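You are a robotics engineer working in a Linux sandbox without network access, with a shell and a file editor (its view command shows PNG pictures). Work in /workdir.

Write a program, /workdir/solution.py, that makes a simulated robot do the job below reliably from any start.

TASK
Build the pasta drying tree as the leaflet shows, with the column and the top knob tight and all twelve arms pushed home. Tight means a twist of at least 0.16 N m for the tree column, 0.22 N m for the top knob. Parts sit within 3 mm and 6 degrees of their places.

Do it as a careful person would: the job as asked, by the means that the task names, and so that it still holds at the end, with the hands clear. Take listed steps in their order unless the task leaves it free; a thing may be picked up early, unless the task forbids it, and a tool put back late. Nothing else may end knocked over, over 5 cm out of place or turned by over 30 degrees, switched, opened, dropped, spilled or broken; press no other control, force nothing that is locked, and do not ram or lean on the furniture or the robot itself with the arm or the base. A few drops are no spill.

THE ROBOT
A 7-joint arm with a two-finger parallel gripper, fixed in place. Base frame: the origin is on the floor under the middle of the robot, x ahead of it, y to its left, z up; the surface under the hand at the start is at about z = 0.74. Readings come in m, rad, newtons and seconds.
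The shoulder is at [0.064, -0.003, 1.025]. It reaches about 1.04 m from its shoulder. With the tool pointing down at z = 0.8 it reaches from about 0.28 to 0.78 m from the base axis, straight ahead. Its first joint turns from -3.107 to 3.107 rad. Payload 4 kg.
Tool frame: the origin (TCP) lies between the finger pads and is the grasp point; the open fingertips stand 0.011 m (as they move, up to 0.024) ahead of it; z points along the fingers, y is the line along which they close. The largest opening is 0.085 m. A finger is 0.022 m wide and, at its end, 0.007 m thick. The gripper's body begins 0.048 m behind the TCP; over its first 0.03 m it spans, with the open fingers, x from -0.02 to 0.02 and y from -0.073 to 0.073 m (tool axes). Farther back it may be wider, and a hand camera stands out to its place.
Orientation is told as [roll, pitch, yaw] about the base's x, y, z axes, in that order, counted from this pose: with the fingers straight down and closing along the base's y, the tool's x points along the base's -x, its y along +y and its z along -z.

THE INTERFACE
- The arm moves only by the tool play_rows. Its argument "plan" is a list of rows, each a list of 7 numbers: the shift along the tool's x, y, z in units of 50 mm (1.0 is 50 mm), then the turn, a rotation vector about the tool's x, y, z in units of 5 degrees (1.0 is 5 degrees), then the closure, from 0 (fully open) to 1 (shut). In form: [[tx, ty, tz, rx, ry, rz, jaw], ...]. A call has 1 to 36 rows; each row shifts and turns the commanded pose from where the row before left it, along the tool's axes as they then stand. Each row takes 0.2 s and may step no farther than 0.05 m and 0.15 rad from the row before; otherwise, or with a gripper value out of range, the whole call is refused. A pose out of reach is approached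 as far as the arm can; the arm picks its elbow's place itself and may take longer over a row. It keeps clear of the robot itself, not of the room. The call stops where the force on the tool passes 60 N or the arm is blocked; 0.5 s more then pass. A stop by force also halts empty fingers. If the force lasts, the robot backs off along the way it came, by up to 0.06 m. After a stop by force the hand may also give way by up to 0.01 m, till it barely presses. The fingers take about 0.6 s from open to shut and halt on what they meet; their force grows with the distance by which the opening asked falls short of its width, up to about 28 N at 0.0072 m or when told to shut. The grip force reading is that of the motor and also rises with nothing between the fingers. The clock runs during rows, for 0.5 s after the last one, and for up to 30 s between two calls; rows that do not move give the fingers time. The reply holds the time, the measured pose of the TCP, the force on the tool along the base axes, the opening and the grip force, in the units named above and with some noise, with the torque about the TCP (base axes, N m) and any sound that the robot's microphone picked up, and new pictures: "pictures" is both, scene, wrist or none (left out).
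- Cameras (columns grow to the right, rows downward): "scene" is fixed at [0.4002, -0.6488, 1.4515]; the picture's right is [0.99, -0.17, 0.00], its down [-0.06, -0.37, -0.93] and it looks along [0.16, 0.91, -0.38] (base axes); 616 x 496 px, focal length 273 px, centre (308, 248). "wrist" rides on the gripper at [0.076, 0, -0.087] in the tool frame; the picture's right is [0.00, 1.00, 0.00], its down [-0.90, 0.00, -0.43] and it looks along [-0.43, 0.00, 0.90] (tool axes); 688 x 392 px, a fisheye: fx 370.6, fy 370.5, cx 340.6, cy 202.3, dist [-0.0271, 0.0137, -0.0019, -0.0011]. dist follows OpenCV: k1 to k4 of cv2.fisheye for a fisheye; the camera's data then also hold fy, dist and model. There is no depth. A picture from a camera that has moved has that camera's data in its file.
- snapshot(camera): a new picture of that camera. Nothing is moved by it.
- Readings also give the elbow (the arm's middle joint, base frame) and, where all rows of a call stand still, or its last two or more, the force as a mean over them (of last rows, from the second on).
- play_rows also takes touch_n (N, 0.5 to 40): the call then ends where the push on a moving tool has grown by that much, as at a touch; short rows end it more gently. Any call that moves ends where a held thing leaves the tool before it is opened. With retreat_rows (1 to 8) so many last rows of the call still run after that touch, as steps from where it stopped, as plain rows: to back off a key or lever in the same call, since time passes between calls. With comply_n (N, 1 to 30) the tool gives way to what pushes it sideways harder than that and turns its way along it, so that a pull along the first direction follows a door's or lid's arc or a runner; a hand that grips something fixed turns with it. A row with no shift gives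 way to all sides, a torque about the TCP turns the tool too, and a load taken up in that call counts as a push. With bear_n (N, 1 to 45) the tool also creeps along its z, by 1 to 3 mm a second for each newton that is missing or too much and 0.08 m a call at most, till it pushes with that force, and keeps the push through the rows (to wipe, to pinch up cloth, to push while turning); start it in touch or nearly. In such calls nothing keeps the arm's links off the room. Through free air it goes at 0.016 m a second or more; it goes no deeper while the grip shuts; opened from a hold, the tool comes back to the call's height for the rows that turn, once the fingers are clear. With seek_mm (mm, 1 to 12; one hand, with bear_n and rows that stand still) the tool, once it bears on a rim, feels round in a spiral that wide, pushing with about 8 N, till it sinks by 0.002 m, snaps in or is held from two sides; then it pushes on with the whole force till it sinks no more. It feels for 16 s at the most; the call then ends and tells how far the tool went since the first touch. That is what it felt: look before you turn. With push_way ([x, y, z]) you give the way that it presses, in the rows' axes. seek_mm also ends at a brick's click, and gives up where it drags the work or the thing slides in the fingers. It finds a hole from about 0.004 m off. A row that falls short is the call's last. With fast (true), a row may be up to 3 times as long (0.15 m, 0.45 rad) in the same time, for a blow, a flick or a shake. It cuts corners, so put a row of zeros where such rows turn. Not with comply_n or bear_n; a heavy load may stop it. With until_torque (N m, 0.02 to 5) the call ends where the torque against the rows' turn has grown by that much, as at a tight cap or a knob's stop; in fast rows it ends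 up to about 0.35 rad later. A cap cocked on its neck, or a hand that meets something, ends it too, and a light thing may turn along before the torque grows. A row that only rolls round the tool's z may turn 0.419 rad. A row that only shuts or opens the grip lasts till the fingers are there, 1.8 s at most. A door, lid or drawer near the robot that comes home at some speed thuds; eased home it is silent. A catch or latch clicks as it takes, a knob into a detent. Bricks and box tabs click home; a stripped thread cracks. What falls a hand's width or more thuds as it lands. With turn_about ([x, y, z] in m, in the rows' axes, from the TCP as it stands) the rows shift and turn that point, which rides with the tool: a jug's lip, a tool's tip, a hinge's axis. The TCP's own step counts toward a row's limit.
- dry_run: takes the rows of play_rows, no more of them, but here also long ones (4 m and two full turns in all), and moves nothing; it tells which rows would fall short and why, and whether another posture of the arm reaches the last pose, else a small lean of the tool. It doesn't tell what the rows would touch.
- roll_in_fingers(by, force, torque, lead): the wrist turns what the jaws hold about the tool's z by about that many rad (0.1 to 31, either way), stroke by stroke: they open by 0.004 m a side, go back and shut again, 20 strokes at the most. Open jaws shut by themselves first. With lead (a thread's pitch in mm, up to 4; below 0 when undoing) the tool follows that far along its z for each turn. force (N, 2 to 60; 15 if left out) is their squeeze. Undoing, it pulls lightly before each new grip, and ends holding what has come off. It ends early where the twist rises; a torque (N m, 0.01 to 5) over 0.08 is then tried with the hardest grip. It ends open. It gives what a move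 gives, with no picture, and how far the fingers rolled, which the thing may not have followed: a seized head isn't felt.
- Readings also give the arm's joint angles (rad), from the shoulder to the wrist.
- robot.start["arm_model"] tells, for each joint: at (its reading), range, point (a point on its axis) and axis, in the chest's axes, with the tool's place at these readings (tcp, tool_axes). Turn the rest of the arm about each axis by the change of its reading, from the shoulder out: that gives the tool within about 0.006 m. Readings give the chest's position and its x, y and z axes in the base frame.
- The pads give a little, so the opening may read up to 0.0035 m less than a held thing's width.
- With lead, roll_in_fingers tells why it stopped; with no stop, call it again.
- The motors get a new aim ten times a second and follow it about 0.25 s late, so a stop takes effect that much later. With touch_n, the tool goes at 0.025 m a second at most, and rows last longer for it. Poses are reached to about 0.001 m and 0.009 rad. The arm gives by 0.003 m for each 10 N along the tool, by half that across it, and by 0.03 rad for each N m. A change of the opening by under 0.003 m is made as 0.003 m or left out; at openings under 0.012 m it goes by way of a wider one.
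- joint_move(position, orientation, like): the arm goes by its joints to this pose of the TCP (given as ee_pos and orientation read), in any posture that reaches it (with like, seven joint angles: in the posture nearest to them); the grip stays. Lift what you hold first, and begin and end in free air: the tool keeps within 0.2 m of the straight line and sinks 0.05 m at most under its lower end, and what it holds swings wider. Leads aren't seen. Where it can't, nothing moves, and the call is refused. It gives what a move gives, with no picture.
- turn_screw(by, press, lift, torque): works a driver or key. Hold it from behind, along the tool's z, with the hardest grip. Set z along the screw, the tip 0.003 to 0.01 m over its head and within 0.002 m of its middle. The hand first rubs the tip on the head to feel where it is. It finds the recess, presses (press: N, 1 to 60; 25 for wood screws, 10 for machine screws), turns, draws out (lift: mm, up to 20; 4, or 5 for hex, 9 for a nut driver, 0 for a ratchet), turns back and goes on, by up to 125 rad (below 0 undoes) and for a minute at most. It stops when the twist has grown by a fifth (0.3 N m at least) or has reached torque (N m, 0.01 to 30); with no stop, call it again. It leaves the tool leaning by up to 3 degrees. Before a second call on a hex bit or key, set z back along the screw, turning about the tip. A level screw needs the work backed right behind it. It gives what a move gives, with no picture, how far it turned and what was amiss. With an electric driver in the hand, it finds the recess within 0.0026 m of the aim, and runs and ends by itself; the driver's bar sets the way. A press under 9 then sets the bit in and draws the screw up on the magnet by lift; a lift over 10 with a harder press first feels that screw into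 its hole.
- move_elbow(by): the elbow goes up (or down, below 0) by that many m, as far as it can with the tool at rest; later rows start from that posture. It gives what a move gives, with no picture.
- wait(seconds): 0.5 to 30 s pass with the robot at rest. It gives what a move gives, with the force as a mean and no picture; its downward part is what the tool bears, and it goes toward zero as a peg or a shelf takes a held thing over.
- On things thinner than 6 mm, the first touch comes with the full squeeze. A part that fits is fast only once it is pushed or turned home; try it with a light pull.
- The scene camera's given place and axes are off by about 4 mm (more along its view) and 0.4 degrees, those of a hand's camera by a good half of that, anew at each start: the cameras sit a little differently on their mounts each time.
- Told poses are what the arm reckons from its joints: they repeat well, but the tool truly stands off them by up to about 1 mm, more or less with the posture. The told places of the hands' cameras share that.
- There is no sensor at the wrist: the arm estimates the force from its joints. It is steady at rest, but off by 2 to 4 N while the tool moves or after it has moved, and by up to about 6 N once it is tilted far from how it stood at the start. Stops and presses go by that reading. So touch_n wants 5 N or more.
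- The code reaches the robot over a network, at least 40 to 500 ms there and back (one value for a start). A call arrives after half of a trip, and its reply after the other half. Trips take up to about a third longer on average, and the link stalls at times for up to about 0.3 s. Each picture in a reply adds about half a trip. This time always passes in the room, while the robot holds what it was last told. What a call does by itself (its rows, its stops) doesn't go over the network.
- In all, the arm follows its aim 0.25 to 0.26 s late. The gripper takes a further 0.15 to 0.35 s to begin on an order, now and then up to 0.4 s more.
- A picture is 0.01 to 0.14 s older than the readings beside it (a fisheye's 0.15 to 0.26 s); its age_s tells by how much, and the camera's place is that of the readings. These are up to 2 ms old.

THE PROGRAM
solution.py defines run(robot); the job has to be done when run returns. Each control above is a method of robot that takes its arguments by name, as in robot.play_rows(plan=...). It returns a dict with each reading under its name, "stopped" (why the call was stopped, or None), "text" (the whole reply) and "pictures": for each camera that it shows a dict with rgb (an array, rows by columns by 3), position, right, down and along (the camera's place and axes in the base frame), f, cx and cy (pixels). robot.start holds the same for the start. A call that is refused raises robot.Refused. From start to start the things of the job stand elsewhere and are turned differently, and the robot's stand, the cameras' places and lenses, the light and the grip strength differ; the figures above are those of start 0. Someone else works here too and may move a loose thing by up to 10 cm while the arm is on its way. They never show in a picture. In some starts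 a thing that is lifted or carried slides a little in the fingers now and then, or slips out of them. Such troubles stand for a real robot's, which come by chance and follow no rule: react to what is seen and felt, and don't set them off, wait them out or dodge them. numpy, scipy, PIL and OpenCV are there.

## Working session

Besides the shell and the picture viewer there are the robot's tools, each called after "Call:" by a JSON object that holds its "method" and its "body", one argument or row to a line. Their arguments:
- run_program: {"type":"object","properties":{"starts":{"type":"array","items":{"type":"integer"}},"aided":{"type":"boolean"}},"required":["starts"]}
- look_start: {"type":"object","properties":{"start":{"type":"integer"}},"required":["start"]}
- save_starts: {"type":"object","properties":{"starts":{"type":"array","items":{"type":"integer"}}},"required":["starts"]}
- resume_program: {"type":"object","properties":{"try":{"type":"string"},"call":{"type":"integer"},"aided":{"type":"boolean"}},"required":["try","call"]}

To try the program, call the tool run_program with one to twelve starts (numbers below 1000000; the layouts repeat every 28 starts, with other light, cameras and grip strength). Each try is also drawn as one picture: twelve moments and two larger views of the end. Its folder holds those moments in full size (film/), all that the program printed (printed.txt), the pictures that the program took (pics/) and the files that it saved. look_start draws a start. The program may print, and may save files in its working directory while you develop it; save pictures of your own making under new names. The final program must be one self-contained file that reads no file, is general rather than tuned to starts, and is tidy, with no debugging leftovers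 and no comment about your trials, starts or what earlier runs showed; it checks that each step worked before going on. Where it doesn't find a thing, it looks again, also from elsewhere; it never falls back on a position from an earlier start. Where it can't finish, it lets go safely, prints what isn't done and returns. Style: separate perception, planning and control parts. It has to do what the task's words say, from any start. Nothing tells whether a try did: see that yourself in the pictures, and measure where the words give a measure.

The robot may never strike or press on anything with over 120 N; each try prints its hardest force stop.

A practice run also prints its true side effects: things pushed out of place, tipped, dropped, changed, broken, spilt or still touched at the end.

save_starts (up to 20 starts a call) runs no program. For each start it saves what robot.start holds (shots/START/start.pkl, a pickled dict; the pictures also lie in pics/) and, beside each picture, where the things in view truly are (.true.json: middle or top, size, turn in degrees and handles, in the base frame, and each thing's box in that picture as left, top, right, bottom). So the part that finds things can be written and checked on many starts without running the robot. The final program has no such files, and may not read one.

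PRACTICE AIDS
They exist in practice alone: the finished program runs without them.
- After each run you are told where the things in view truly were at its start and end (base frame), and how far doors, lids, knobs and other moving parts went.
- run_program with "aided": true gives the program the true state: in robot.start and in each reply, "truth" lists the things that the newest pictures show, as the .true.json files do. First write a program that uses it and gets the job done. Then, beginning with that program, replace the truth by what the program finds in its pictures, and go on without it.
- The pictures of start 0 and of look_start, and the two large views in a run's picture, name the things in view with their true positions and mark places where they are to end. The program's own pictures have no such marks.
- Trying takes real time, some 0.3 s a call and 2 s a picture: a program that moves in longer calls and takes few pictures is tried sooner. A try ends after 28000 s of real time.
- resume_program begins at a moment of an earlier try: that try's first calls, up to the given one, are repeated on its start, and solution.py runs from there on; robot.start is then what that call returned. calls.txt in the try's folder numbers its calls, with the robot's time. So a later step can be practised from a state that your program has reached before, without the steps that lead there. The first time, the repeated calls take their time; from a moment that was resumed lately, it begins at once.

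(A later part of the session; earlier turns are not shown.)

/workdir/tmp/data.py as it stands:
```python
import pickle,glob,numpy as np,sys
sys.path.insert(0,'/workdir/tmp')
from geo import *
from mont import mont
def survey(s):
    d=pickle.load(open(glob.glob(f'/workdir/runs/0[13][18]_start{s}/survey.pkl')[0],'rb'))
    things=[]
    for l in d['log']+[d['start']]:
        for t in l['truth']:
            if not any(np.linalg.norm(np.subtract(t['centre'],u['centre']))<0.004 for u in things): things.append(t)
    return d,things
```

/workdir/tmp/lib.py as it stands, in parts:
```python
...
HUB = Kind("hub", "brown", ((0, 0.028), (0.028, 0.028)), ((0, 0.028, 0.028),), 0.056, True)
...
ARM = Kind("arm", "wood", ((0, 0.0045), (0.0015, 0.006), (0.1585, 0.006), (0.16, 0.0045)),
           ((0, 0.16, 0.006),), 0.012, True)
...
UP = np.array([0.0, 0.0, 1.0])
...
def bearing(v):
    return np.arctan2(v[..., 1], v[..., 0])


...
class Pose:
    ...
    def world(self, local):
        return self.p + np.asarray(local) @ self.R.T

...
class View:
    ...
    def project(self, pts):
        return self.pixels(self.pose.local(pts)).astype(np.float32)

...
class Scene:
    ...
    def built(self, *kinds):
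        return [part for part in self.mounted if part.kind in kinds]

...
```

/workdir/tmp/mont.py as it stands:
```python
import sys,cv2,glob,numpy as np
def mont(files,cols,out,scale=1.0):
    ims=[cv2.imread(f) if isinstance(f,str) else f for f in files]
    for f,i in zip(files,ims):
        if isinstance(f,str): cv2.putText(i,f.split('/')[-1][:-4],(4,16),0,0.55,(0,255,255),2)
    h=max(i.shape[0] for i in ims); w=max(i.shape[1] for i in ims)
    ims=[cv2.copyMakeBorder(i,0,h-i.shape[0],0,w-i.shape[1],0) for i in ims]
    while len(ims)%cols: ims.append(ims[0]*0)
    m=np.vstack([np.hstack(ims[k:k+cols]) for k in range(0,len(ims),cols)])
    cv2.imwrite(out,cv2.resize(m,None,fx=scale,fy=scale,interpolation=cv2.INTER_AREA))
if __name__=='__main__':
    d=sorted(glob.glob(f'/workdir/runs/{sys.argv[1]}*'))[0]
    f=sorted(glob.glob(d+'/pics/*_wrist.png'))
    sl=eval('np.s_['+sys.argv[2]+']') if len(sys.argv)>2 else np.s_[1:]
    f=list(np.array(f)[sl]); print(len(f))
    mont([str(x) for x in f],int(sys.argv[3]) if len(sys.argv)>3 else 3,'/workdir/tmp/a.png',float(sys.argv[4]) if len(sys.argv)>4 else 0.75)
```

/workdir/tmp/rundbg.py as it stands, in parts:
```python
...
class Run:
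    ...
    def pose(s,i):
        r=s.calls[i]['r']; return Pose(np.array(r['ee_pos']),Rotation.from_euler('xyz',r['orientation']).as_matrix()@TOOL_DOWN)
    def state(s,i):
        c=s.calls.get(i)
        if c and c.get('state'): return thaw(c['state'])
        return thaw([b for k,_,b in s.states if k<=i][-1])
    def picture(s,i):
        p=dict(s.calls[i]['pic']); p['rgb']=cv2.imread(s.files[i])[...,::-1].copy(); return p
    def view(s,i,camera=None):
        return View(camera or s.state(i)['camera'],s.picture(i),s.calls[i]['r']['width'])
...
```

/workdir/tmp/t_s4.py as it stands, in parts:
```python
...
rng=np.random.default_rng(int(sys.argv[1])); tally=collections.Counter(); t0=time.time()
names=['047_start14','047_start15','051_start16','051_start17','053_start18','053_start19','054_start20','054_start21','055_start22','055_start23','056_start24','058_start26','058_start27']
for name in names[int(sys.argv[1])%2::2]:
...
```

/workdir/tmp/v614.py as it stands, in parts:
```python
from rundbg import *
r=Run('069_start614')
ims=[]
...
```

```bash
cd /workdir; sed -n 260,300p src/50*.py; sed -n 1,96p src/00*.py; grep -n "class Part" -A75 src/10*.py
```

```text
    def free_places(self, kind, near, on_side=False):
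        """Targets a little above the bare table for putting a part aside, the nearest to a point first."""
        table, options = self.scene.table, []
        grid = np.meshgrid(*(np.arange(0.06 - h, h - 0.05, 0.03) for h in table.half[:2]), [SET_DOWN_GAP])
        spots = table.pose.world(np.stack(grid, -1).reshape(-1, 3))
        spots = spots[np.abs(self.kin.range_of(spots) - 0.5) < 0.2]
        obstacles = self.scene.uprights() + self.scene.racks + [self.scene.near_edge()]
        rests = [Part(kind, upright(np.zeros(3)))]
        if on_side or kind is ARM:
            rests = [lying(kind, np.zeros(3), yaw) for yaw in np.arange(8) * np.pi / 4]
        for rest in rests:
            spheres = rest.spheres()
            pts = spots[:, None] + spheres[:, :3]
            room = np.minimum(clearance(pts, spheres[:, 3], obstacles), self.scene.base.distance(pts).min(1) - 0.1)
            options += [(level_distance(spot, near) - 12 * gap, Target(rest.pose.shifted(spot), self.LIFT * UP))
                        for spot, gap in zip(spots[room > 0.015], room[room > 0.015])]
        options.sort(key=lambda option: option[0])
        return [target for _, target in options[:30:3] + options[30::max(1, len(options) // 20)]]

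    def best_viewpoints(self, poses, costs, spheres, posture):
        """Those of the poses at which there is room for the hand with these spheres, best first."""
        q = self.kin.inverse(poses)
        gaps = self.kin.gaps(q, spheres, self.scene.obstacles())
        ease = np.minimum(self.kin.margin(q) / 0.15, (gaps - 0.012) / 0.02)
        order = np.argsort(costs - np.minimum(ease, 1) + 0.03 * np.abs(q[:, 5] - posture[5]))
        return [poses[i] for i in order if ease[i] > 0]

    def first_hub_yaw(self):
        """The yaw of the bottom hub at which the hardest of the twelve arms is easiest to fit."""
        costs = grasp_choices(ARM)[1]
        among = np.flatnonzero(costs < 1.3)[::2]

        def quality(hole):
            ease = self.placing_table(ARM, [hole_target(hole)], among)
            return np.max(np.where(ease > 0, ease - costs[among], -3))

        def merit(yaw):
            seats = [upright(self.scene.on_axis(stack_height(i)), yaw + i * HUB_STAGGER) for i in range(3)]
            qualities = [quality(hole) for seat in seats for hole in hole_poses(seat)]
            return min(qualities) + np.mean(qualities)

"""Builds the pasta drying tree of the leaflet.

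Order of the leaflet: column on the marble base; three times a hub and a spacer, each hub
turned 30 degrees further anticlockwise; the top knob; four arms per hub, from the bottom up.

Parts of this file: dimensions, geometry, perception, planning, control, the job.
All lengths are in metres, angles in radians, and places in the robot's base frame.
"""
import contextlib
import copy
import functools
import itertools
from dataclasses import dataclass, field, replace

import cv2
import numpy as np
from scipy import ndimage
from scipy.spatial.transform import Rotation

# ======================================================================================
# Dimensions
# ======================================================================================


@dataclass(frozen=True)
class Kind:
    """A kind of part. All are round about their own z axis, which starts at their foot."""
    name: str
    colour: str
    profile: tuple          # (height, radius) along the outline of the coloured portion
    blocks: tuple           # (from, to, radius) of the cylinders that enclose the whole part
    grip_width: float = 0.0
    reversible: bool = False
    slope: float = 0.0      # how its axis rises when it lies on its side

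    @property
    def length(self):
        return self.blocks[-1][1]

    @property
    def radius(self):
        return max(block[2] for block in self.blocks)


BASE = Kind("base", "white", ((0.021, 0.085), (0.024, 0.082)), ((0, 0.024, 0.085), (0.024, 0.038, 0.005)))
COLUMN = Kind("column", "wood",
              ((0, 0.026), (0.008, 0.026), (0.022, 0.015), (0.108, 0.015), (0.116, 0.02), (0.12, 0.02)),
              ((0, 0.02, 0.026), (0.02, 0.11, 0.015), (0.11, 0.12, 0.02), (0.12, 0.28, 0.004)), 0.030, False, -0.06)
ROD = Kind("rod", "usable", ((0, 0.004), (0.16, 0.004)), ((0, 0.16, 0.004),), 0.008)
HUB = Kind("hub", "brown", ((0, 0.028), (0.028, 0.028)), ((0, 0.028, 0.028),), 0.056, True)
SPACER = Kind("spacer", "wood", ((0, 0.014), (0.02, 0.014)), ((0, 0.02, 0.014),), 0.028, True)
KNOB = Kind("knob", "green",
            ((0, 0.012), (0.008, 0.012), (0.012, 0.0154), (0.018, 0.0175), (0.024, 0.0175), (0.030, 0.0154),
             (0.035, 0.011), (0.039, 0.003)), ((0, 0.039, 0.018),), 0.034)
ARM = Kind("arm", "wood", ((0, 0.0045), (0.0015, 0.006), (0.1585, 0.006), (0.16, 0.0045)),
           ((0, 0.16, 0.006),), 0.012, True)

KIT = {COLUMN: 1, HUB: 3, SPACER: 3, KNOB: 1, ARM: 12}

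TABLE_Z = 0.74
BASE_HEIGHT, SHOULDER_HEIGHT = 0.024, 0.12
HOLE_RADIUS, HOLE_BOTTOM = 0.0066, 0.0095
KNOB_CENTRE, THREAD_PITCH = 0.021, 0.00125
FREE_DROP = 0.0085          # how far the column and the knob go over their screws before the threads meet
PROTRUSION = 0.0022         # how far an arm may be seen to stand out and still count as home
HUB_STAGGER, ARM_DROOP = np.radians(30), np.radians(3.5)
COLUMN_TORQUE, KNOB_TORQUE = 0.16, 0.22
RACK_LENGTH, RACK_WIDTH, RACK_HEIGHT, RACK_FLOOR, RAIL_OFFSET = 0.26, 0.12, 0.022, 0.006, 0.052
LEAFLET_WIDTH, LEAFLET_HEIGHT, LEAFLET_LEAN = 0.42, 0.30, 0.33

MAX_OPENING, PAD_WIDTH, PAD_CENTRE, SET_DOWN_GAP = 0.0853, 0.022, 0.018, 0.005
CAMERA_PLACE = np.array([0.076, 0.0, -0.087])
CAMERA_REACH = np.radians(52.5)     # how far off the tool's z the hand camera sees, past the fingers

UP = np.array([0.0, 0.0, 1.0])
TOOL_DOWN = np.diag([-1.0, 1.0, -1.0])
FELL_SHORT = "it fell short"
TORQUE_MET = "torque"       # the word in the reason of every stop at a torque that was asked for


class Trouble(Exception):
    """A step did not work; the message says what was seen or felt."""


class NoWay(Trouble):
    """A pose cannot be reached."""


class Lost(Trouble):
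    """A thing is not where it was last seen."""


class BadGrip(Trouble):
    """The part in the hand cannot be fitted as it is held."""


150:class Part:
151-    """A part with the pose of its foot; support is the share of its outline that was seen."""
152-    kind: Kind
153-    pose: Pose
154-    support: float = 0.0
155-
156-    @property
157-    def middle(self):
158-        return self.pose.advanced(self.kind.length / 2).p
159-
160-    @property
161-    def standing(self):
162-        return self.pose.axis[2] > 0.9
163-
164-    @property
165-    def plumb(self):
166-        return self.pose.axis[2] > 0.9999
167-
168-    def reversed(self):
169-        return self.pose @ Pose(self.kind.length * UP, about(0, np.pi))
170-
171-    def core(self):
172-        """Points along the axis of the coloured portion."""
173-        return self.pose.world(np.outer(np.linspace(0.1, 0.9, 7) * self.kind.profile[-1][0], UP))
174-
175-    def distance(self, pts):
176-        local = self.pose.local(pts)
177-        return np.min([cylinder_distance(local, *block) for block in self.kind.blocks], axis=0)
178-
179-    def hulls(self):
180-        """Sets of points whose convex hulls enclose the part."""
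181-        round_ = heading(np.linspace(0, 2 * np.pi, 12, endpoint=False))
182-        return [self.pose.world(np.vstack([(radius + 0.003) * round_ + z * UP for z in np.linspace(low, high, 4)]))
183-                for low, high, radius in self.kind.blocks]
184-
185-    def spheres(self):
186-        """Rows of (x, y, z, radius) that enclose the part."""
187-        rows = []
188-        for low, high, radius in self.kind.blocks:
189-            inset = min(radius, high - low) / 2
190-            heights = np.linspace(low + inset, high - inset, int((high - low) / max(radius, 0.008) / 1.5) + 1)
191-            rows += [(*self.pose.advanced(z).p, radius) for z in heights]
192-        return np.array(rows)
193-
194-
195-def lying(kind, ground, yaw):
196-    """A part on its side, with the middle of its coloured portion over this point of the ground."""
197-    heights, radii = np.array(kind.profile).T
198-    centre = heights[-1] / 2
199-    rise = np.max(radii * np.cos(kind.slope) - (heights - centre) * np.sin(kind.slope))
200-    return Part(kind, holding(centre * UP, ground + rise * UP, axes_along(heading(yaw) + np.tan(kind.slope) * UP)))
201-
202-
203-def stacked(parts):
204-    """One part with the outline of these parts, which stand one on the other."""
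205-    foot = parts[0].pose.p
206-    profile = [(z + part.pose.p[2] - foot[2], radius) for part in parts for z, radius in part.kind.profile]
207-    profile = tuple((z + 1e-5 * i, radius) for i, (z, radius) in enumerate(profile))
208-    return Part(Kind("tree", "timber", profile, ((0, profile[-1][0], HUB.radius),)), upright(foot))
209-
210-
211-def stack_height(level):
212-    """The height of the foot of a hub; for level 3 that of the knob."""
213-    return TABLE_Z + BASE_HEIGHT + SHOULDER_HEIGHT + level * (HUB.length + SPACER.length)
214-
215-
216-def hole_poses(hub_pose):
217-    """The poses of level arms that are fully in the four holes of a hub."""
218-    ways = heading(bearing(hub_pose.R[:, 0]) + np.arange(4) * np.pi / 2)
219-    return [Pose(hub_pose.advanced(HUB.length / 2).p + HOLE_BOTTOM * way, axes_along(way)) for way in ways]
220-
221-
222-def hanging(hole, swing=0.0):
223-    """An arm in the hole with this pose; it droops in its socket, and may be swung aside."""
224-    mouth = hole.advanced(HUB.radius - HOLE_BOTTOM).p
225-    return Part(ARM, hole.turned(mouth, ARM_DROOP * np.cross(UP, hole.axis) + swing * UP))
```

```bash
cd /workdir/tmp; cat dbg.py | head -60; cat > vs.py <<'E'
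from rundbg import *
cases=[('056_start24',319),('059_start28',452),('060_start29',479),('060_start30',554),('060_start32',425),('060_start32',616),('060_start32',710),('060_start34',342),('066_start40',320),('068_start501',251),('068_start501',380),('068_start59',519),('069_start610',337),('069_start610',446),('069_start610',511),('069_start611',476),('069_start614',557),('069_start614',974),('069_start615',539)]
ims=[]
for n,i in cases:
    try:
        r=Run(n); st=r.state(i); held=st['held']; v=r.view(i)
    except Exception as e:
        print(n,i,'x',repr(e)[:80]); continue
    im=r.picture(i)['rgb'].copy()
    part=held.part(r.pose(i))
    px=v.project(part.pose.world(np.outer(np.arange(0,0.161,0.01),UP))[None])[0]
    for k,p in enumerate(px):
        if np.isfinite(p).all(): cv2.circle(im,(int(p[0]),int(p[1])),3 if k in(0,16) else 1,(255,0,0),-1)
    im=np.ascontiguousarray(im[:,190:490]); cv2.putText(im,f'{n[4:]} {i}',(5,20),0,0.6,(255,255,0),2); ims.append(im)
while len(ims)%6: ims.append(ims[0]*0)
cv2.imwrite('v.png',np.vstack([np.hstack(ims[k:k+6]) for k in range(0,len(ims),6)])[...,::-1])
E
python3 vs.py; cd ../runs; grep -B2 "has shifted" 06[6-9]*/trace.txt | grep "sitting" | cut -c1-140
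```

```text
import sys; sys.path.insert(0,'/workdir/tmp')
import data, geo
from mont import mont
from lib import *
import lib
np.set_printoptions(precision=4,suppress=True,linewidth=200)
def canvas(v,k=2): return cv2.resize(v.picture['rgb'][...,::-1],None,fx=k,fy=k,interpolation=cv2.INTER_CUBIC)
def dots(im,v,pts,col,k=2,r=1):
    for u in v.project(np.reshape(pts,(-1,3))): cv2.circle(im,(int((u[0]+.5)*k*16-8),int((u[1]+.5)*k*16-8)),r*16//2,col,-1,cv2.LINE_AA,4)
def draw(im,v,part,k=2,edges=True):
    e=find_edges(part,v,0)
    if e is None: return
    dots(im,v,e.points,(0,0,255),k,2)
    if edges: dots(im,v,(e.points+(e.offset*e.pixel_size)[:,None]*e.outward)[e.strength>.5],(0,255,0),k,2)
def crop(im,v,p,w,h,k=2):
    u=(v.project(np.reshape(p,(1,3)))[0]*k).astype(int); im=cv2.copyMakeBorder(im,h,h,w,w,0)
    return im[max(0,u[1]+h//2):u[1]+h//2+h,max(0,u[0]+w//2):u[0]+w//2+w].copy()
def svs(s):
    d,th=data.survey(s); cam=HandCamera(); cam.learn_tint([l['pic'] for l in d['log']])
    return [View(cam,l['pic'],0.085) for l in d['log']],th,d
import pickle
KINDS={k.name:k for k in (BASE,COLUMN,HUB,SPACER,KNOB,ARM)}
def scene(s):
    sc,parts=pickle.load(open(f'/workdir/tmp/scene{s}.pkl','rb'))
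    for p in parts: p.kind=KINDS[p.kind.name]
    sc.base=[p for p in parts if p.kind is BASE][0]
    sc.loose=[p for p in parts if p.kind is not BASE and (p.kind is not SPACER or p.support>0.6)]
    return sc,Kinematics(data.survey(s)[0]['start'])
def tree(sc):
    ax=sc.base.pose.p
    sc.mounted=[Part(COLUMN,upright(at_height(ax,TABLE_Z+BASE_HEIGHT)))]
    for l in range(3):
        sc.mounted+=[Part(HUB,upright(at_height(ax,hub_foot(l)))),Part(SPACER,upright(at_height(ax,hub_foot(l)+HUB.length)))]
    sc.mounted+=[Part(KNOB,upright(at_height(ax,hub_foot(3))))]
    sc.loose=sc.of_kind(ARM)
import glob
def cal(s):
    d=pickle.load(open(sorted(glob.glob(f'/workdir/runs/0[34][90]_start{s}/survey.pkl'))[-1],'rb'))
    cam=HandCamera(); cam.learn_tint([l['pic'] for l in d['log'] if l['tag']=='sweep'])
    things=[]
    for l in d['log']+[d['start']]:
        for t in l['truth']:
            if not any(np.linalg.norm(np.subtract(t['centre'],u['centre']))<0.004 for u in things): things.append(t)
    vs=[View(cam,l['pic'],l['opening']) for l in d['log']]
    for v,l in zip(vs,d['log']): v.tag=l['tag']
    return cam,vs,things,d
066_start40/trace.txt-[320 1122s c158]    sitting 0 [100.  100.   17.6] [0.  0.2 0. ]
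068_start501/trace.txt-[251 971s c69]    sitting 12 [ 90.5 100.  100. ] [ 0.3 -0.1  0.2]
068_start501/trace.txt-[380 1215s c78]    sitting 0 [ 18.8  93.5 100. ] [ 2.1 -1.4 -0.5]
068_start59/trace.txt-[519 1454s c131]    sitting 49 [20.4 50.9] [-0.2  0.9  0. ]
069_start610/trace.txt-[337 1092s c74]    sitting 6 [ 58.1  95.2 100. ] [ 2.9 -0.6  0.2]
069_start610/trace.txt-[446 1291s c85]    sitting 69 [ 15.9  80.6 100. ] [ 0.3 -0.2  0.1]
069_start610/trace.txt-[511 1407s c92]    sitting 24 [ 47.2  88.2 100. ] [0.5 0.2 0.4]
069_start611/trace.txt-[476 1408s c97]    sitting 6 [ 75. 100.] [ 0.2  0.7 -0.6]
069_start614/trace.txt-[557 1423s c103]    sitting 0 [87.8  6.7] [ 0.9 -0.2 -0.9]
069_start614/trace.txt-[974 2245s c205]    sitting 9 [  0.   83.4 100. ] [-1.2  0.4 -0.6]
069_start615/trace.txt-[539 1531s c96]    sitting 0 [ 19.3  93.4 100. ] [ 0.5  0.2 -1. ]
```

View /workdir/tmp/v.png

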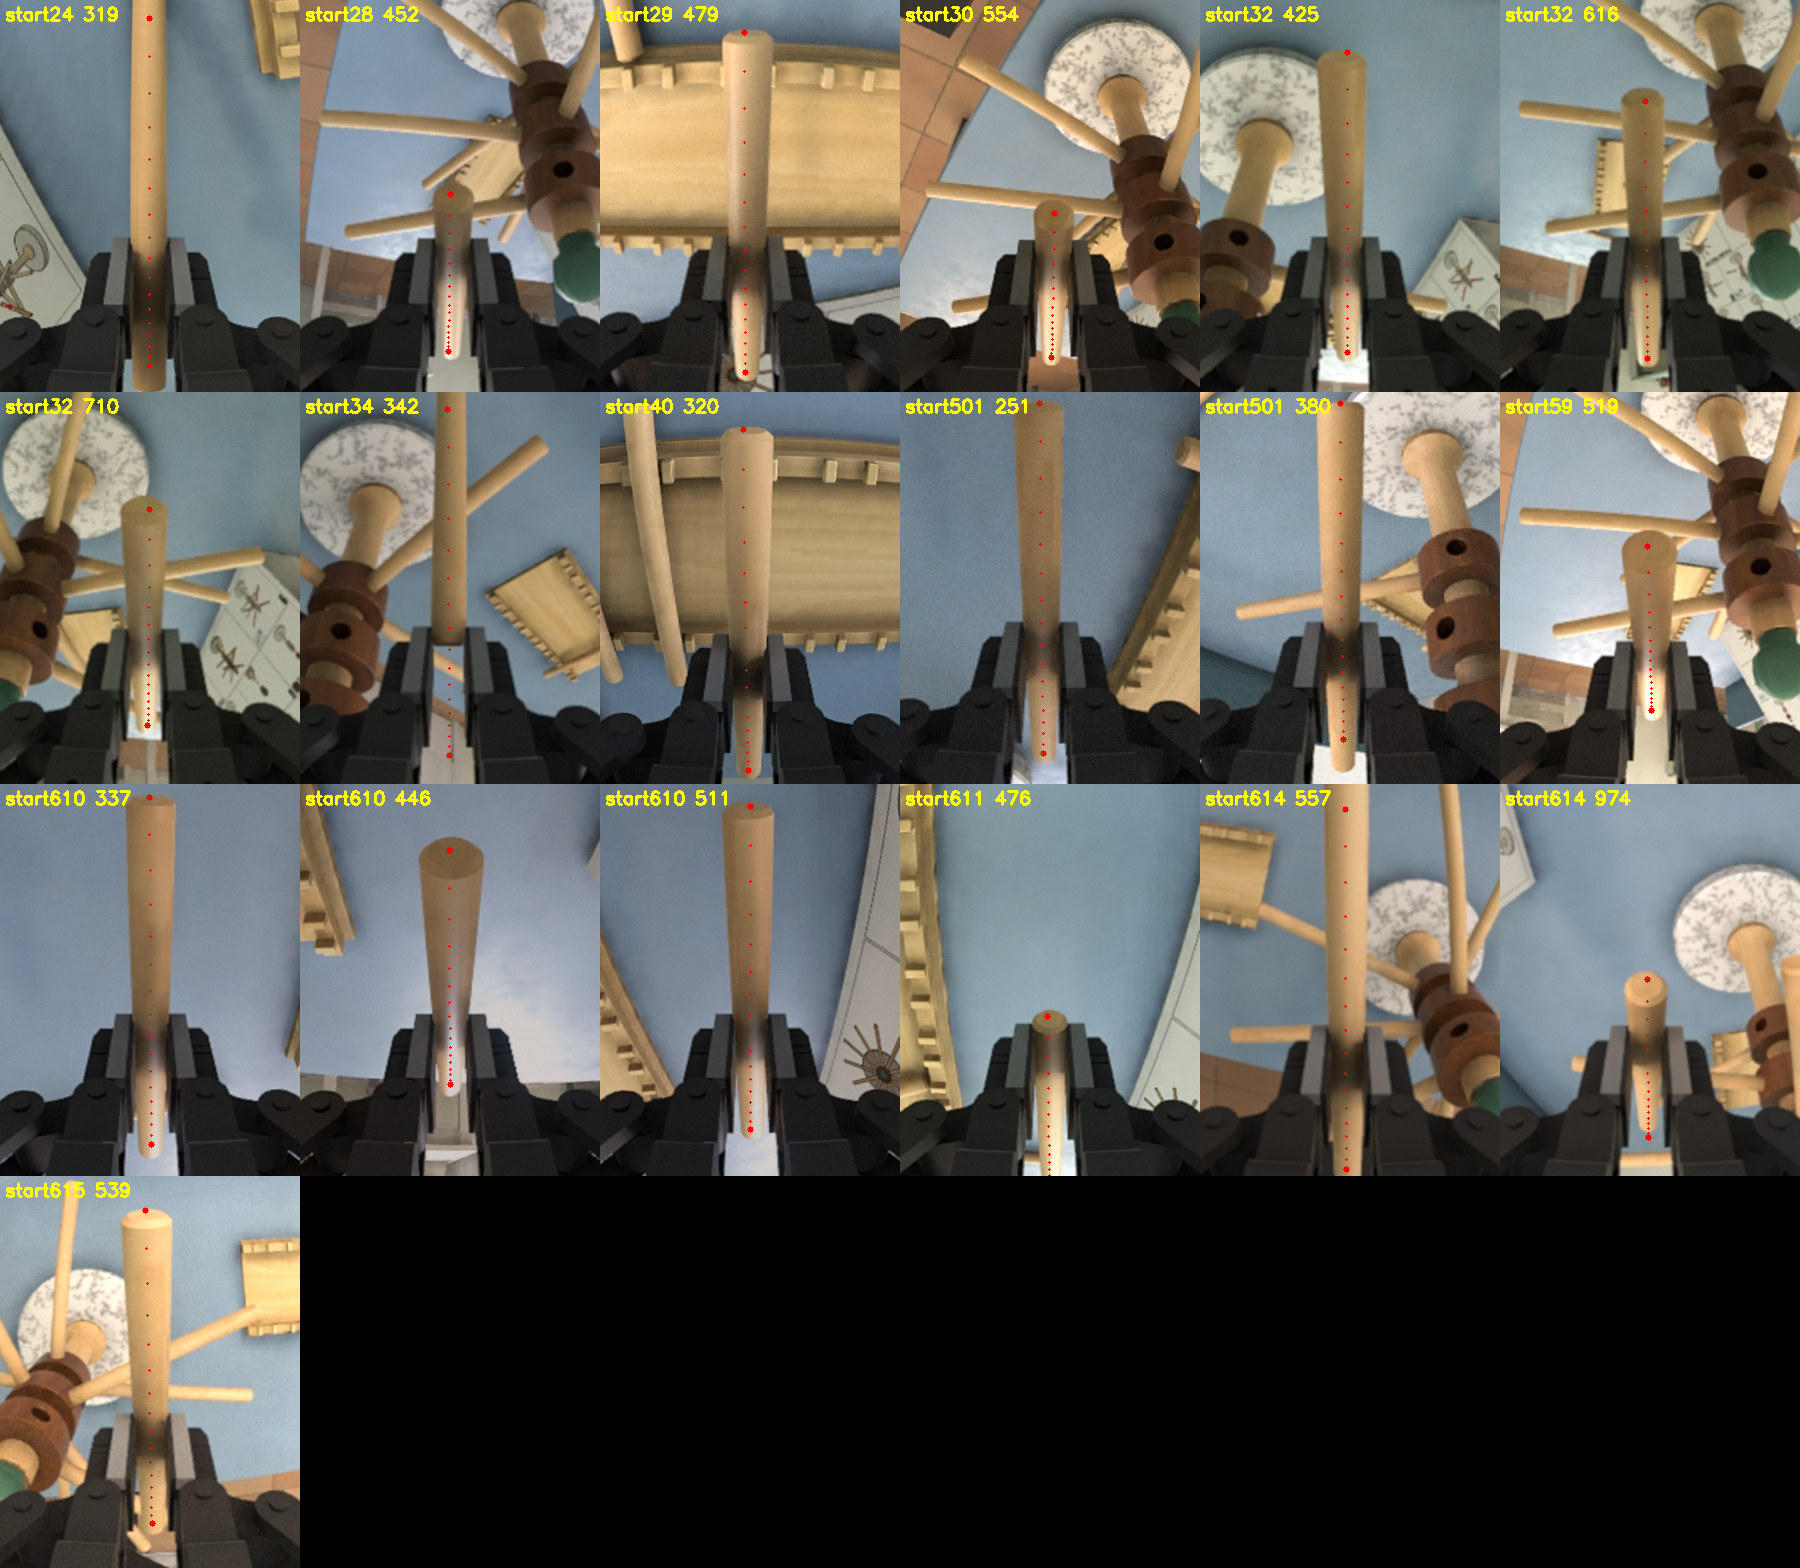

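```bash
cd /workdir/tmp; cat > vs2.py <<'E'
from rundbg import *
ims=[]
for n,i in [('069_start614',555),('069_start614',557),('056_start24',319),('060_start34',342)]:
    r=Run(n); im=r.picture(i)['rgb'][:,270:410].copy()
    im=(255*(im/255.)**0.7).astype(np.uint8)
    ims.append(cv2.resize(im,None,fx=3,fy=3,interpolation=cv2.INTER_CUBIC))
    print(n,i,[ (k,np.round(r.calls[k]['r']['ee_pos'],3).tolist(),r.calls[k]['r']['width'],r.calls[k]['r']['stopped'],r.calls[k]['r'].get('text','')[-80:] if 'thud' in r.calls[k]['r'].get('text','') else '') for k in range(i-4,i+4)])
cv2.imwrite('v.png',np.hstack(ims)[...,::-1])
E
python3 vs2.py; cd ../runs; grep -B6 -A8 "^\[319 " 056_start24/trace.txt | cut -c1-150; grep -B6 -A8 "^\[342 " 060_start34/trace.txt | cut -c1-150
```

```text
069_start614 555 [(551, [0.707, -0.044, 0.797], 0.0259, None, ''), (552, [0.704, -0.044, 0.766], 0.0259, None, ''), (553, [0.704, -0.044, 0.767], 0.0119, None, ''), (554, [0.704, -0.044, 0.827], 0.0119, None, ''), (555, [0.704, -0.044, 0.826], 0.0119, None, ''), (556, [0.374, 0.461, 1.09], 0.0116, None, ''), (557, [0.374, 0.461, 1.09], 0.0116, None, ''), (558, [0.667, -0.072, 0.825], 0.0116, None, '[1.0, 0.0, 0.0], [0.0, 1.0, 0.0], [0.0, 0.0, 1.0]]\nheard: thud, thud, thud, thud')]
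069_start614 557 [(553, [0.704, -0.044, 0.767], 0.0119, None, ''), (554, [0.704, -0.044, 0.827], 0.0119, None, ''), (555, [0.704, -0.044, 0.826], 0.0119, None, ''), (556, [0.374, 0.461, 1.09], 0.0116, None, ''), (557, [0.374, 0.461, 1.09], 0.0116, None, ''), (558, [0.667, -0.072, 0.825], 0.0116, None, '[1.0, 0.0, 0.0], [0.0, 1.0, 0.0], [0.0, 0.0, 1.0]]\nheard: thud, thud, thud, thud'), (559, [0.668, -0.073, 0.8], 0.0116, None, ''), (560, [0.668, -0.073, 0.788], 0.0116, "stopped in row 5: the force on the tool changed by as much as was asked; the commanded pose now lies on the row's line, as far along as the tool got", '')]
056_start24 319 [(315, [0.645, -0.16, 0.796], 0.0255, None, ''), (316, [0.647, -0.154, 0.768], 0.0255, None, ''), (317, [0.647, -0.154, 0.768], 0.012, None, ''), (318, [0.647, -0.155, 0.828], 0.0115, None, ''), (319, [0.647, -0.155, 0.828], 0.0115, None, ''), (320, [0.373, 0.556, 0.842], 0.0115, None, ''), (321, [0.375, 0.555, 0.811], 0.0115, None, ''), (322, [0.375, 0.555, 0.774], 0.0113, None, '')]
060_start34 342 [(338, [0.467, -0.416, 0.767], 0.0122, None, ''), (339, [0.467, -0.415, 0.828], 0.0122, None, ''), (340, [0.467, -0.415, 0.828], 0.0122, None, ''), (341, [0.567, 0.092, 1.021], 0.0115, None, ''), (342, [0.567, 0.092, 1.021], 0.0115, None, ''), (343, [0.379, 0.284, 0.835], 0.0115, None, ''), (344, [0.381, 0.285, 0.805], 0.0115, None, ''), (345, [0.38, 0.285, 0.768], 0.0115, "stopped in row 11: the force on the tool changed by as much as was asked; the commanded pose now lies on the row's line, as far along as the tool got", '')]
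[307 973s c80]    press -1.74 at -1.14 F [ 0.9 -0.9 -1. ]
[310 977s c80]    hanging 0.56 0.10 3.61 -0.34
[310 977s c80] STEP fitting arm 2 of the bottom hub
[310 977s c80] pick arm 1.55 lean 1.37 [21.7  0.  84.9]
[314 983s c81] refit arm 1.00 [-0.5141  1.0181  0.    ] [ 0.6485 -0.1498  0.746 ]
[314 983s c81]    anew 1.55 26.00 lean 1.37 [21.7  0.  84.9]
[319 991s c82]    sitting 13 [ 5.9 29.1 21.1] [ 0.3 -0.3 -1.9]
[319 991s c82] held arm 0.23 0.38 foot [73.2 -0.6 -5.9] tip 5.40 11.50
[319 991s c82] TROUBLE the arm has shifted in the fingers
[325 1005s c82] pick arm 1.45 lean 1.27 [ 17.7   0.  102.2]
[329 1012s c83] refit arm 0.58 [-2.5  0.5  1.2] [0.4974 0.2353 0.7626]
[329 1012s c83]    anew 1.46 26.00 lean 1.27 [ 17.7   0.  102.2]
[334 1019s c84]    sitting 0 [100.   85.1] [-0.9  0.2  0.5]
[334 1019s c84] held arm 0.53 0.88 foot [0.7 0.2 0.7] tip 0.09 12.00
[336 1023s c84]    sitting 0 [100.   93.4 100. ] [ 0.8 -0.2  1.5]
[336 1023s c84] held arm 0.49 0.95 foot [ 1.2 -0.2 -1.2] tip -0.47 12.00
[336 1023s c84]    sighted tree 0.97 [-0.3 -0.2  0.8]
[331 1105s c90] STEP fitting arm 2 of the middle hub
[331 1105s c90] pick arm 1.55 lean 1.37 [21.7  0.  84.9]
[335 1116s c91] refit arm 1.00 [-0.9  0.6 -2.7] [ 0.4625 -0.4172  0.746 ]
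[335 1116s c91]    anew 1.55 26.00 lean 1.37 [21.7  0.  84.9]
[340 1126s c92]    sitting 0 [100. 100. 100.] [ 0.3 -0.2  0.5]
[340 1126s c92] held arm 1.00 1.00 foot [ 0.4 -0.2 -0.4] tip -0.09 12.20
[342 1131s c92]    sitting 37 [ 0.  33.2  1.8] [ 0.1 -0.6 -0.8]
[342 1131s c92] held arm 0.17 0.56 foot [ 81.8  -0.3 -13.9] tip -0.53 11.50
[342 1131s c92] TROUBLE the arm has shifted in the fingers
[348 1145s c93] pick arm 1.55 lean 1.37 [21.7  0.  84.9]
[352 1152s c94] refit arm 1.00 [-0.0016 -0.6795  0.    ] [0.3804 0.3634 0.746 ]
[352 1152s c94]    anew 1.55 26.00 lean 1.37 [21.7  0.  84.9]
[357 1161s c94]    sitting 0 [100. 100. 100.] [ 0.2 -0.7  1.2]
[357 1161s c94] held arm 0.44 1.00 foot [ 1.2 -0.7 -0.5] tip -0.22 11.50
[359 1166s c95]    sitting 0 [100. 100. 100.] [-0.2  0.1 -0.4]
[359 1166s c95] held arm 0.98 1.00 foot [-0.4  0.1  0.3] tip 0.07 11.50
[359 1166s c95]    sighted tree 0.91 [-0.6 -0.2 -0.1]
```

View /workdir/tmp/v.png

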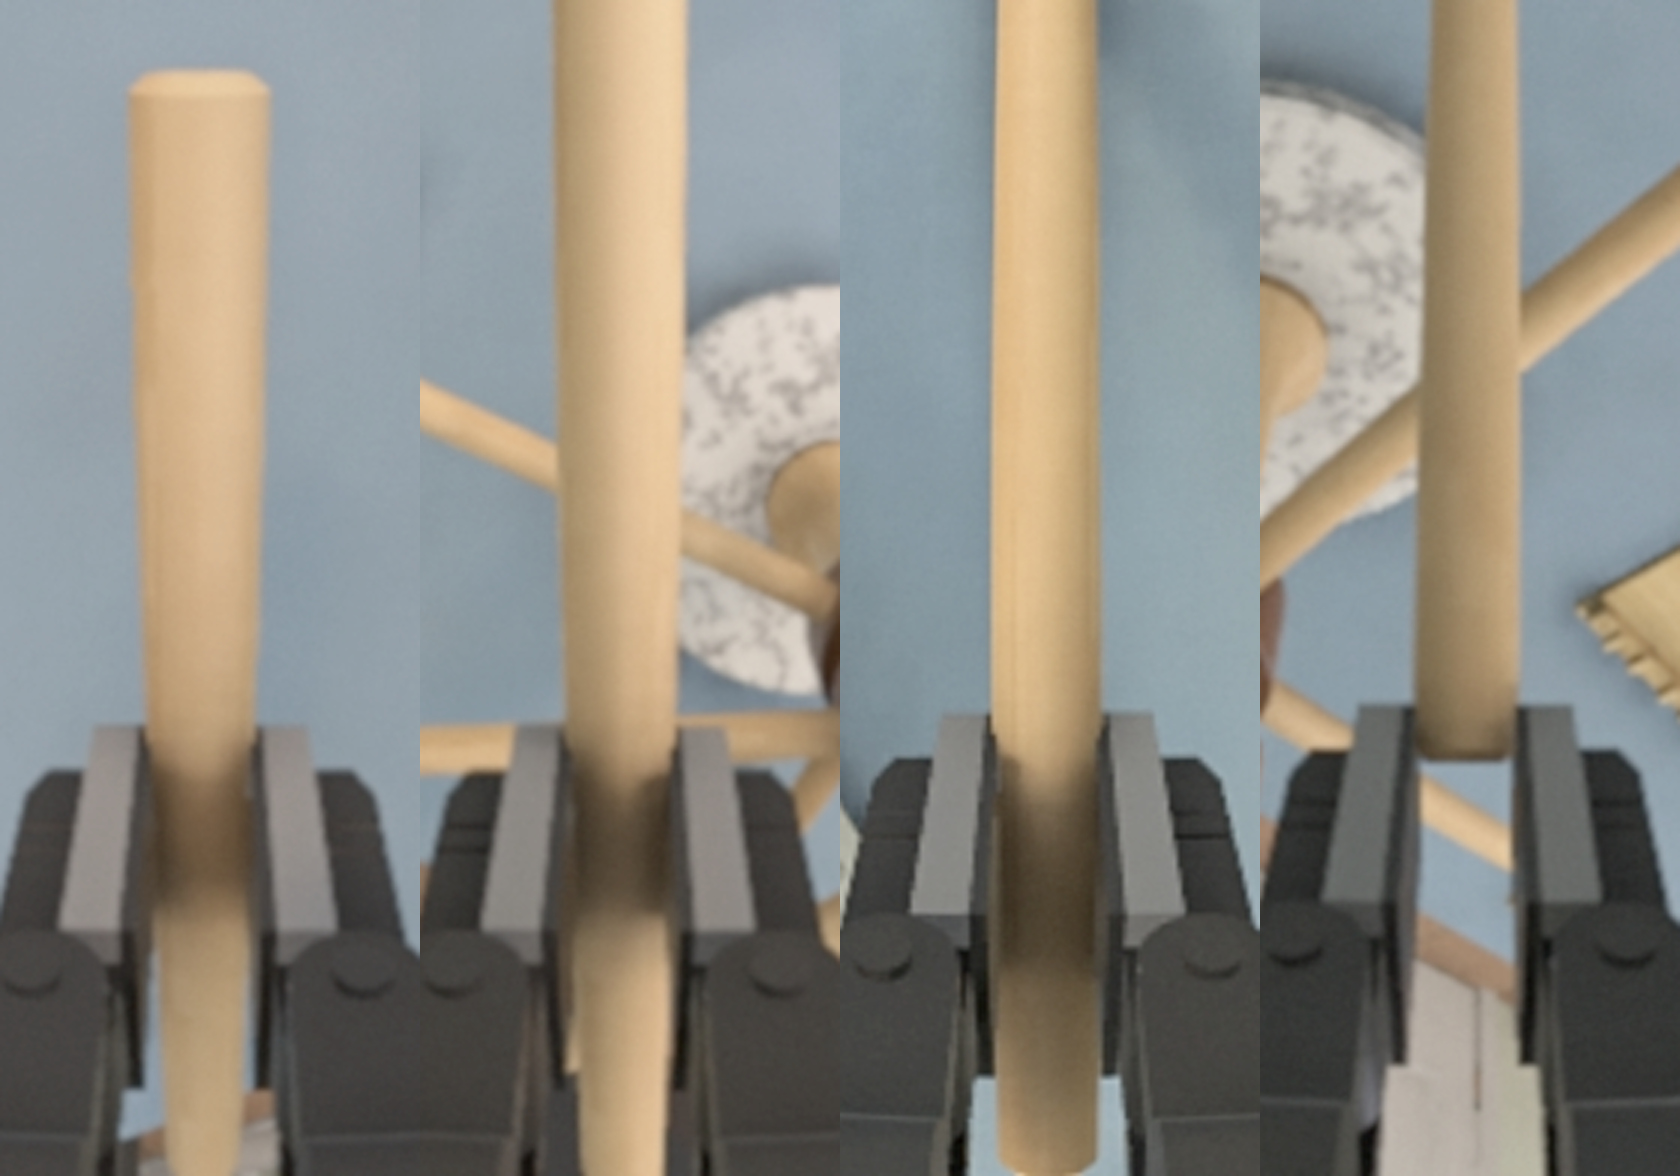

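```bash
cd /workdir/tmp; cat > v614b.py <<'E'
from rundbg import *
r=Run('069_start614')
for i in (515,547,558,585,614,654,692,735,796,833,1000,1100,1200):
    st=r.state(i); sc=st['scene']
    print(i,[ (np.round(p.middle,3).tolist(),round(p.support,2)) for p in sc.loose], len(sc.built(ARM)), np.degrees([bearing(h.pose.R[:,0]) for h in sc.built(HUB)]).round(0))
st=r.state(558); sc=st['scene']; kin=st['kin']
print('table',sc.table.pose.p,sc.table.half,np.degrees(bearing(sc.table.pose.R[:,0])), 'shoulder',kin.shoulder)
held_new=st['held']; held_old=r.state(557)['held']
aim=r.pose(557); rows=r.calls[558]['rows']; print(type(rows), len(rows) if hasattr(rows,'__len__') else rows, r.calls[558]['k'])
E
python3 v614b.py; cat ../exp/trace.py; sed -n 300,438p ../src/50*.py
```

```text
515 [([0.839, 0.124, 0.746], 0.88), ([0.702, -0.045, 0.746], 0.47)] 10 [122. 153. -88.]
547 [([0.702, -0.045, 0.746], 0.47)] 10 [122. 153. -88.]
558 [([0.858, 0.241, 0.746], 0.87)] 10 [122. 153. -89.]
585 [([0.858, 0.241, 0.746], 0.87)] 10 [122. 153. -89.]
614 [([0.186, 0.554, 0.746], 1.0)] 10 [  84.  115. -127.]
654 [([0.186, 0.552, 0.746], 0.98)] 11 [  84.  115. -127.]
692 [([0.186, 0.552, 0.746], 0.98)] 11 [  84.  115. -127.]
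735 [([0.186, 0.552, 0.746], 0.98)] 11 [  84.  115. -127.]
796 [] 6 [  84.  115. -127.]
833 [([0.243, 0.431, 0.746], 1.0), ([0.571, 0.268, 0.753], 0.93), ([0.678, -0.072, 0.746], 0.89), ([0.857, 0.24, 0.749], 0.83)] 6 [  85.  115. -127.]
1000 [([0.248, 0.393, 0.746], 0.99), ([0.678, -0.072, 0.746], 0.99), ([0.244, 0.43, 0.746], 0.98), ([0.859, 0.242, 0.746], 0.88), ([0.3, 0.516, 0.746], 0.44)] 6 [  85.  115. -126.]
1100 [([0.248, 0.393, 0.746], 0.99), ([0.678, -0.072, 0.746], 0.99), ([0.244, 0.43, 0.746], 0.98), ([0.859, 0.242, 0.746], 0.88), ([0.3, 0.516, 0.746], 0.44)] 6 [  85.  115. -126.]
1200 [([0.963, 0.116, 0.746], 0.73)] 10 [  85.  114. -126.]
table [0.5045 0.4636 0.74  ] [0.354 0.702 0.   ] 44.598503028904645 shoulder [0.06   0.     1.0247]
<class 'int'> 21 {}


import os, pickle, io, sys, time as _time
np.set_printoptions(precision=4, suppress=True, linewidth=250)
_S = dict(robot=None, calls=0, time=0, truth=None, job=None, cpu=0.0, last=None)
class _P(pickle.Pickler):
    def persistent_id(s, o):
        if isinstance(o, type) and globals().get(o.__name__) is o and o.__module__ == Pose.__module__: return ('c', o.__name__)
        if isinstance(o, Kind) and globals().get(o.name.upper()) is o: return ('c', o.name.upper())
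def _state():
    j = _S['job']
    if j is None: return None
    b = io.BytesIO(); e = j.eyes
    _P(b).dump(dict(scene=e.scene, camera=e.camera, kin=e.kin, bearings=e.bearings, held=e.arm.held, aim=e.arm.aim, closure=e.arm.closure, left=len(j.left), sweeps=e.sweeps))
    return b.getvalue()
def trace(*a):
    def f(v):
        if isinstance(v, (float, np.floating)): return f"{v:.2f}"
        if isinstance(v, np.ndarray): return str(np.round(v, 4 if v.size and np.abs(v).max() < 1.3 and a[0] in ('refit', 'tree', 'rolled') else 1))
        return str(v)[:600]
    with open('trace.txt', 'a') as o: o.write(f"[{_S['calls']} {_S['time']:.0f}s c{_S['cpu']:.0f}] " + ' '.join(map(f, a)) + '\n')
    if a[0] in ('STEP', 'TROUBLE'):
        with open('states.pkl', 'ab') as o: pickle.dump((_S['calls'], str(a[1]), _state()), o)
class _Spy:
    def __init__(s, r): s.r = r; s.start = r.start; s.Refused = r.Refused
    def __getattr__(s, n):
        def call(**k):
            before = _state() if k.get('pictures') else None
            if _S['last'] is not None: _S['cpu'] += _time.process_time() - _S['last']
            r = getattr(s.r, n)(**k); _S['calls'] += 1; _S['time'] = r['time']
            if r.get('truth'): _S.setdefault('recent', []).append(r['truth'])
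            odd = [l.split(';')[0] for l in r['text'].split('\n') if l.split(':')[0] not in ('stops so far','time','ee_pos','orientation','force','ft_torque','width','grip_force','joint angles','elbow','chest position','chest axes','truth','mean force','joints allow a turn about the tool\'s z of') and not l.startswith('picture') and l.strip() and not (n == 'roll_in_fingers' and l.split(':')[0] in ('fingers rolled', 'strokes')) and not (n == 'move_elbow' and l.startswith('out of reach')) and 'torque grew' not in l and 'changed by as much' not in l]
            if odd: trace('   !', n, ' | '.join(odd))
            with open('calls.pkl', 'ab') as o:
                pickle.dump(dict(n=n, i=_S['calls'], k={a: b for a, b in k.items() if a != 'plan'}, rows=len(k.get('plan', ())), r={a: b for a, b in r.items() if a != 'pictures'}, state=before, pic={a: b for a, b in r['pictures']['wrist'].items() if a != 'rgb'} if r.get('pictures') else None), o)
            _S['last'] = _time.process_time()
            return r
        return call
_init = Job.__init__
def _new(self, robot):
    st = None
    if '_RESUME' in globals():
        import base64, zlib
        class _U(pickle.Unpickler):
            def persistent_load(s, pid): return globals()[pid[1]]
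        st = _U(io.BytesIO(zlib.decompress(base64.b64decode(_RESUME)))).load()
        Kinematics.__init__ = lambda k, start: k.__dict__.update(st['kin'].__dict__)
    _init(self, robot); _S['job'] = self
    if st:
        self.scene.__dict__.update(st['scene'].__dict__)
        self.eyes.camera, self.eyes.bearings, self.eyes.sweeps = st['camera'], st['bearings'], st['sweeps']
        self.arm.held, self.arm.aim, self.arm.closure = st['held'], st['aim'], st['closure']
        self.left = self.left[-st['left']:][:_STEPS]; _S['calls'] = _CALL
Job.__init__ = _new
_run = run
def run(robot):
    _run(_Spy(robot))

        return max(np.radians(np.arange(0, 90, 10)), key=merit)


@dataclass
class Push:
    """The fingertips meet a part at this point and set out this way, along an arc of this length and turn."""
    point: np.ndarray
    way: np.ndarray
    length: float
    turn: float = 0.0

    def travel(self, share):
        """How far the point has come after this share of the push."""
        angle = share * self.turn
        return share * self.length * np.sinc(angle / (2 * np.pi)) * about(2, angle / 2) @ self.way

    def outcome(self, part, share=1.0):
        return replace(part, pose=part.pose.turned(self.point, share * self.turn * UP).shifted(self.travel(share)))


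class ShovePlanner:
    """Plans how the shut fingers push a part over the ground, out of a corner or into reach."""

    RUN_UP, LIFT, LEVER, STUCK = 0.007, 0.05, 0.055, -2.0

    def __init__(self, planner, part):
        self.planner, self.part = planner, part
        marks = np.arange(-0.006, 0.0061, 0.001)
        nudges = np.array(list(itertools.product(marks, marks, [0.0])))
        room = np.minimum(planner.room(part, stack([part.pose.shifted(nudge) for nudge in nudges])), 0)
        best = np.argmax(room - 0.2 * np.linalg.norm(nudges, axis=1))
        self.nudge, self.least_room = nudges[best], room[best] - 0.001

    def pushes(self):
        """Pushes on the side of the part; if it lies, longer ones on its ends; on an arm, ones that swing it."""
        part, kind = self.part, self.part.kind
        for eighth in range(0, 8, 1 if part.standing else 2):
            way = heading(bearing(part.pose.R[:, 0 if part.standing else 2]) + eighth * np.pi / 4)
            on_end = not part.standing and eighth % 4 == 0
            reach = kind.length / 2 * part.pose.axis * (1 - eighth / 2) if on_end else kind.radius * way
            for length in (0.03, 0.06, 0.09, 0.12, 0.16, 0.21)[:None if on_end else 3]:
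                yield Push(part.middle - reach, way, length)
            if kind is ARM and not on_end:
                for end, length in itertools.product((-1, 1), (0.03, 0.05, 0.08)):
                    lever = end * self.LEVER * part.pose.axis
                    turn = np.copysign(length / np.hypot(self.LEVER, kind.length / 2), np.cross(lever, way)[2])
                    yield Push(part.middle - reach + lever, way, length, turn)

    def passable(self, push):
        """Whether the part gets no deeper into anything; nudge takes it out of what it leans on."""
        poses = stack([push.outcome(self.part, share).pose.shifted(self.nudge) for share in np.linspace(0.1, 1, 10)])
        return self.planner.room(self.part, poses).min() > self.least_room

    def after(self, push):
        """The planner for the scene as the push would leave it."""
        scene, moved = self.planner.scene, push.outcome(self.part)
        loose = [moved if part is self.part else part for part in scene.loose]
        return ShovePlanner(GraspPlanner(self.planner.kin, replace(scene, loose=loose)), moved)

    def merit(self):
        """How easy the part is to pick up; if it cannot be, less than STUCK by how far the wrist has to reach."""
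        if pick := self.planner.any_pick(self.part):
            return np.clip(pick.score, -1, 0.8)
        wrists = self.part.middle + np.outer((-0.23, 0.23), self.part.pose.axis)
        return self.STUCK - 3 * self.planner.kin.range_of(wrists).min()

    def touching(self, push):
        """Tool poses in which the shut fingertips touch the part, and their costs; flat and centred is best."""
        part, point, way, poses, costs = self.part, push.point, push.way, [], []
        fingers, side = finger_spheres(0.0), np.cross(UP, way)
        ground = part.pose.p[2] if part.standing else max(TABLE_Z, point[2] - part.kind.radius)
        for lean, eighth, quarter in itertools.product((0.0, 0.25, 0.5, 0.8, 1.1), range(8), range(4)):
            R = tool_axes(bearing(way) + eighth * np.pi / 4, lean) @ about(2, quarter * np.pi / 2)
            pts = fingers[:, :3] @ R.T
            tip = pts[pts[:, 2] < pts[:, 2].min() + 0.006]
            place = at_height(point - ((tip @ way).max() + 0.0035) * way, ground + 0.006 - tip[:, 2].min())
            left, right = (tip @ side).max() + 0.001, (tip @ side).min() - 0.001
            poses += [Pose(place - aside * side, R) for aside in ((left + right) / 2, left, right)]
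            overhang = max(-R[:, 2] @ way, 0)
            costs += [0.1 * lean + 0.6 * overhang + 0.8 * (eighth % 2) + edge for edge in (0.0, 0.4, 0.4)]
        poses, hand = stack(poses), np.vstack([fingers, body_spheres(0.0)])
        free = clearance(carried(poses, hand) - self.RUN_UP * way, hand[:, 3], [part]) > 0.003
        return poses[free], np.array(costs)[free]

    def path(self, push):
        """The tool's poses for a push: above its start, at its start, from the touch on; None if there is no room."""
        start = -self.RUN_UP * push.way
        steps = [start + self.LIFT * UP, start] + [0.003 * push.way + push.travel(s) for s in np.linspace(0, 1, 5)]
        leaving = [steps[-1] - 0.004 * push.way + rise * UP for rise in (0, self.LIFT)]
        poses, costs = self.touching(push)
        ease = self.planner.ease([(poses.shifted(self.nudge + step), 0.0) for step in steps + leaving], [self.part])
        best = poses[np.argmax(np.where(ease > 0, ease - costs, -np.inf))]
        return [best.shifted(step) for step in steps] if ease.max() > 0 else None

    def options(self):
        """The pushes for which there is room, best first, each with its path and the merit that it leads to."""
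        rated = [(push, self.after(push).merit()) for push in self.pushes() if self.passable(push)]
        for push, merit in sorted(rated, key=lambda pair: 2 * pair[0].length - pair[1]):
            if path := self.path(push):
                yield push, path, merit

    def one_push_frees(self):
        best = next(self.options(), None)
        return best is not None and best[2] > self.STUCK

    def plan(self):
        """A push with its path: one that frees the part, by itself or with a second one, or else one that helps."""
        helpful, now = [], self.merit()
        for push, path, merit in self.options():
            if merit > self.STUCK or self.after(push).one_push_frees():
                return push, path
            if merit > now + 0.03:
                helpful.append((push, path))
        if helpful:
            return helpful[0]
        raise Lost(f"the {self.part.kind.name} lies where it can neither be picked up nor pushed away")


def hole_target(hole):
    return Target(hole, 0.03 * hole.axis)


def aimed_at(point, side, slant, distance, down, across=0.0):
    """The tool pose whose camera sees the point from this side, so far off the vertical and from so far.

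    The line of sight lies by the angles down and across off the tool's z.
    """
    ray = about(1, -down) @ about(0, -across) @ UP
    lean = np.arccos(min(np.cos(slant) / np.cos(across), 0.9999)) - down
    return holding(CAMERA_PLACE + distance * ray, point, tool_axes(side - bearing(-tool_axes(0.0, lean) @ ray), lean))


def search_offsets(first, second, count):
    """Shifts by whole multiples of two steps, from the middle outwards."""
    cells = sorted(itertools.product(range(-3, 4), repeat=2), key=lambda cell: (np.hypot(cell[0], 1.2 * cell[1]), cell))
    return [a * first + b * second for a, b in cells[:count]]
```

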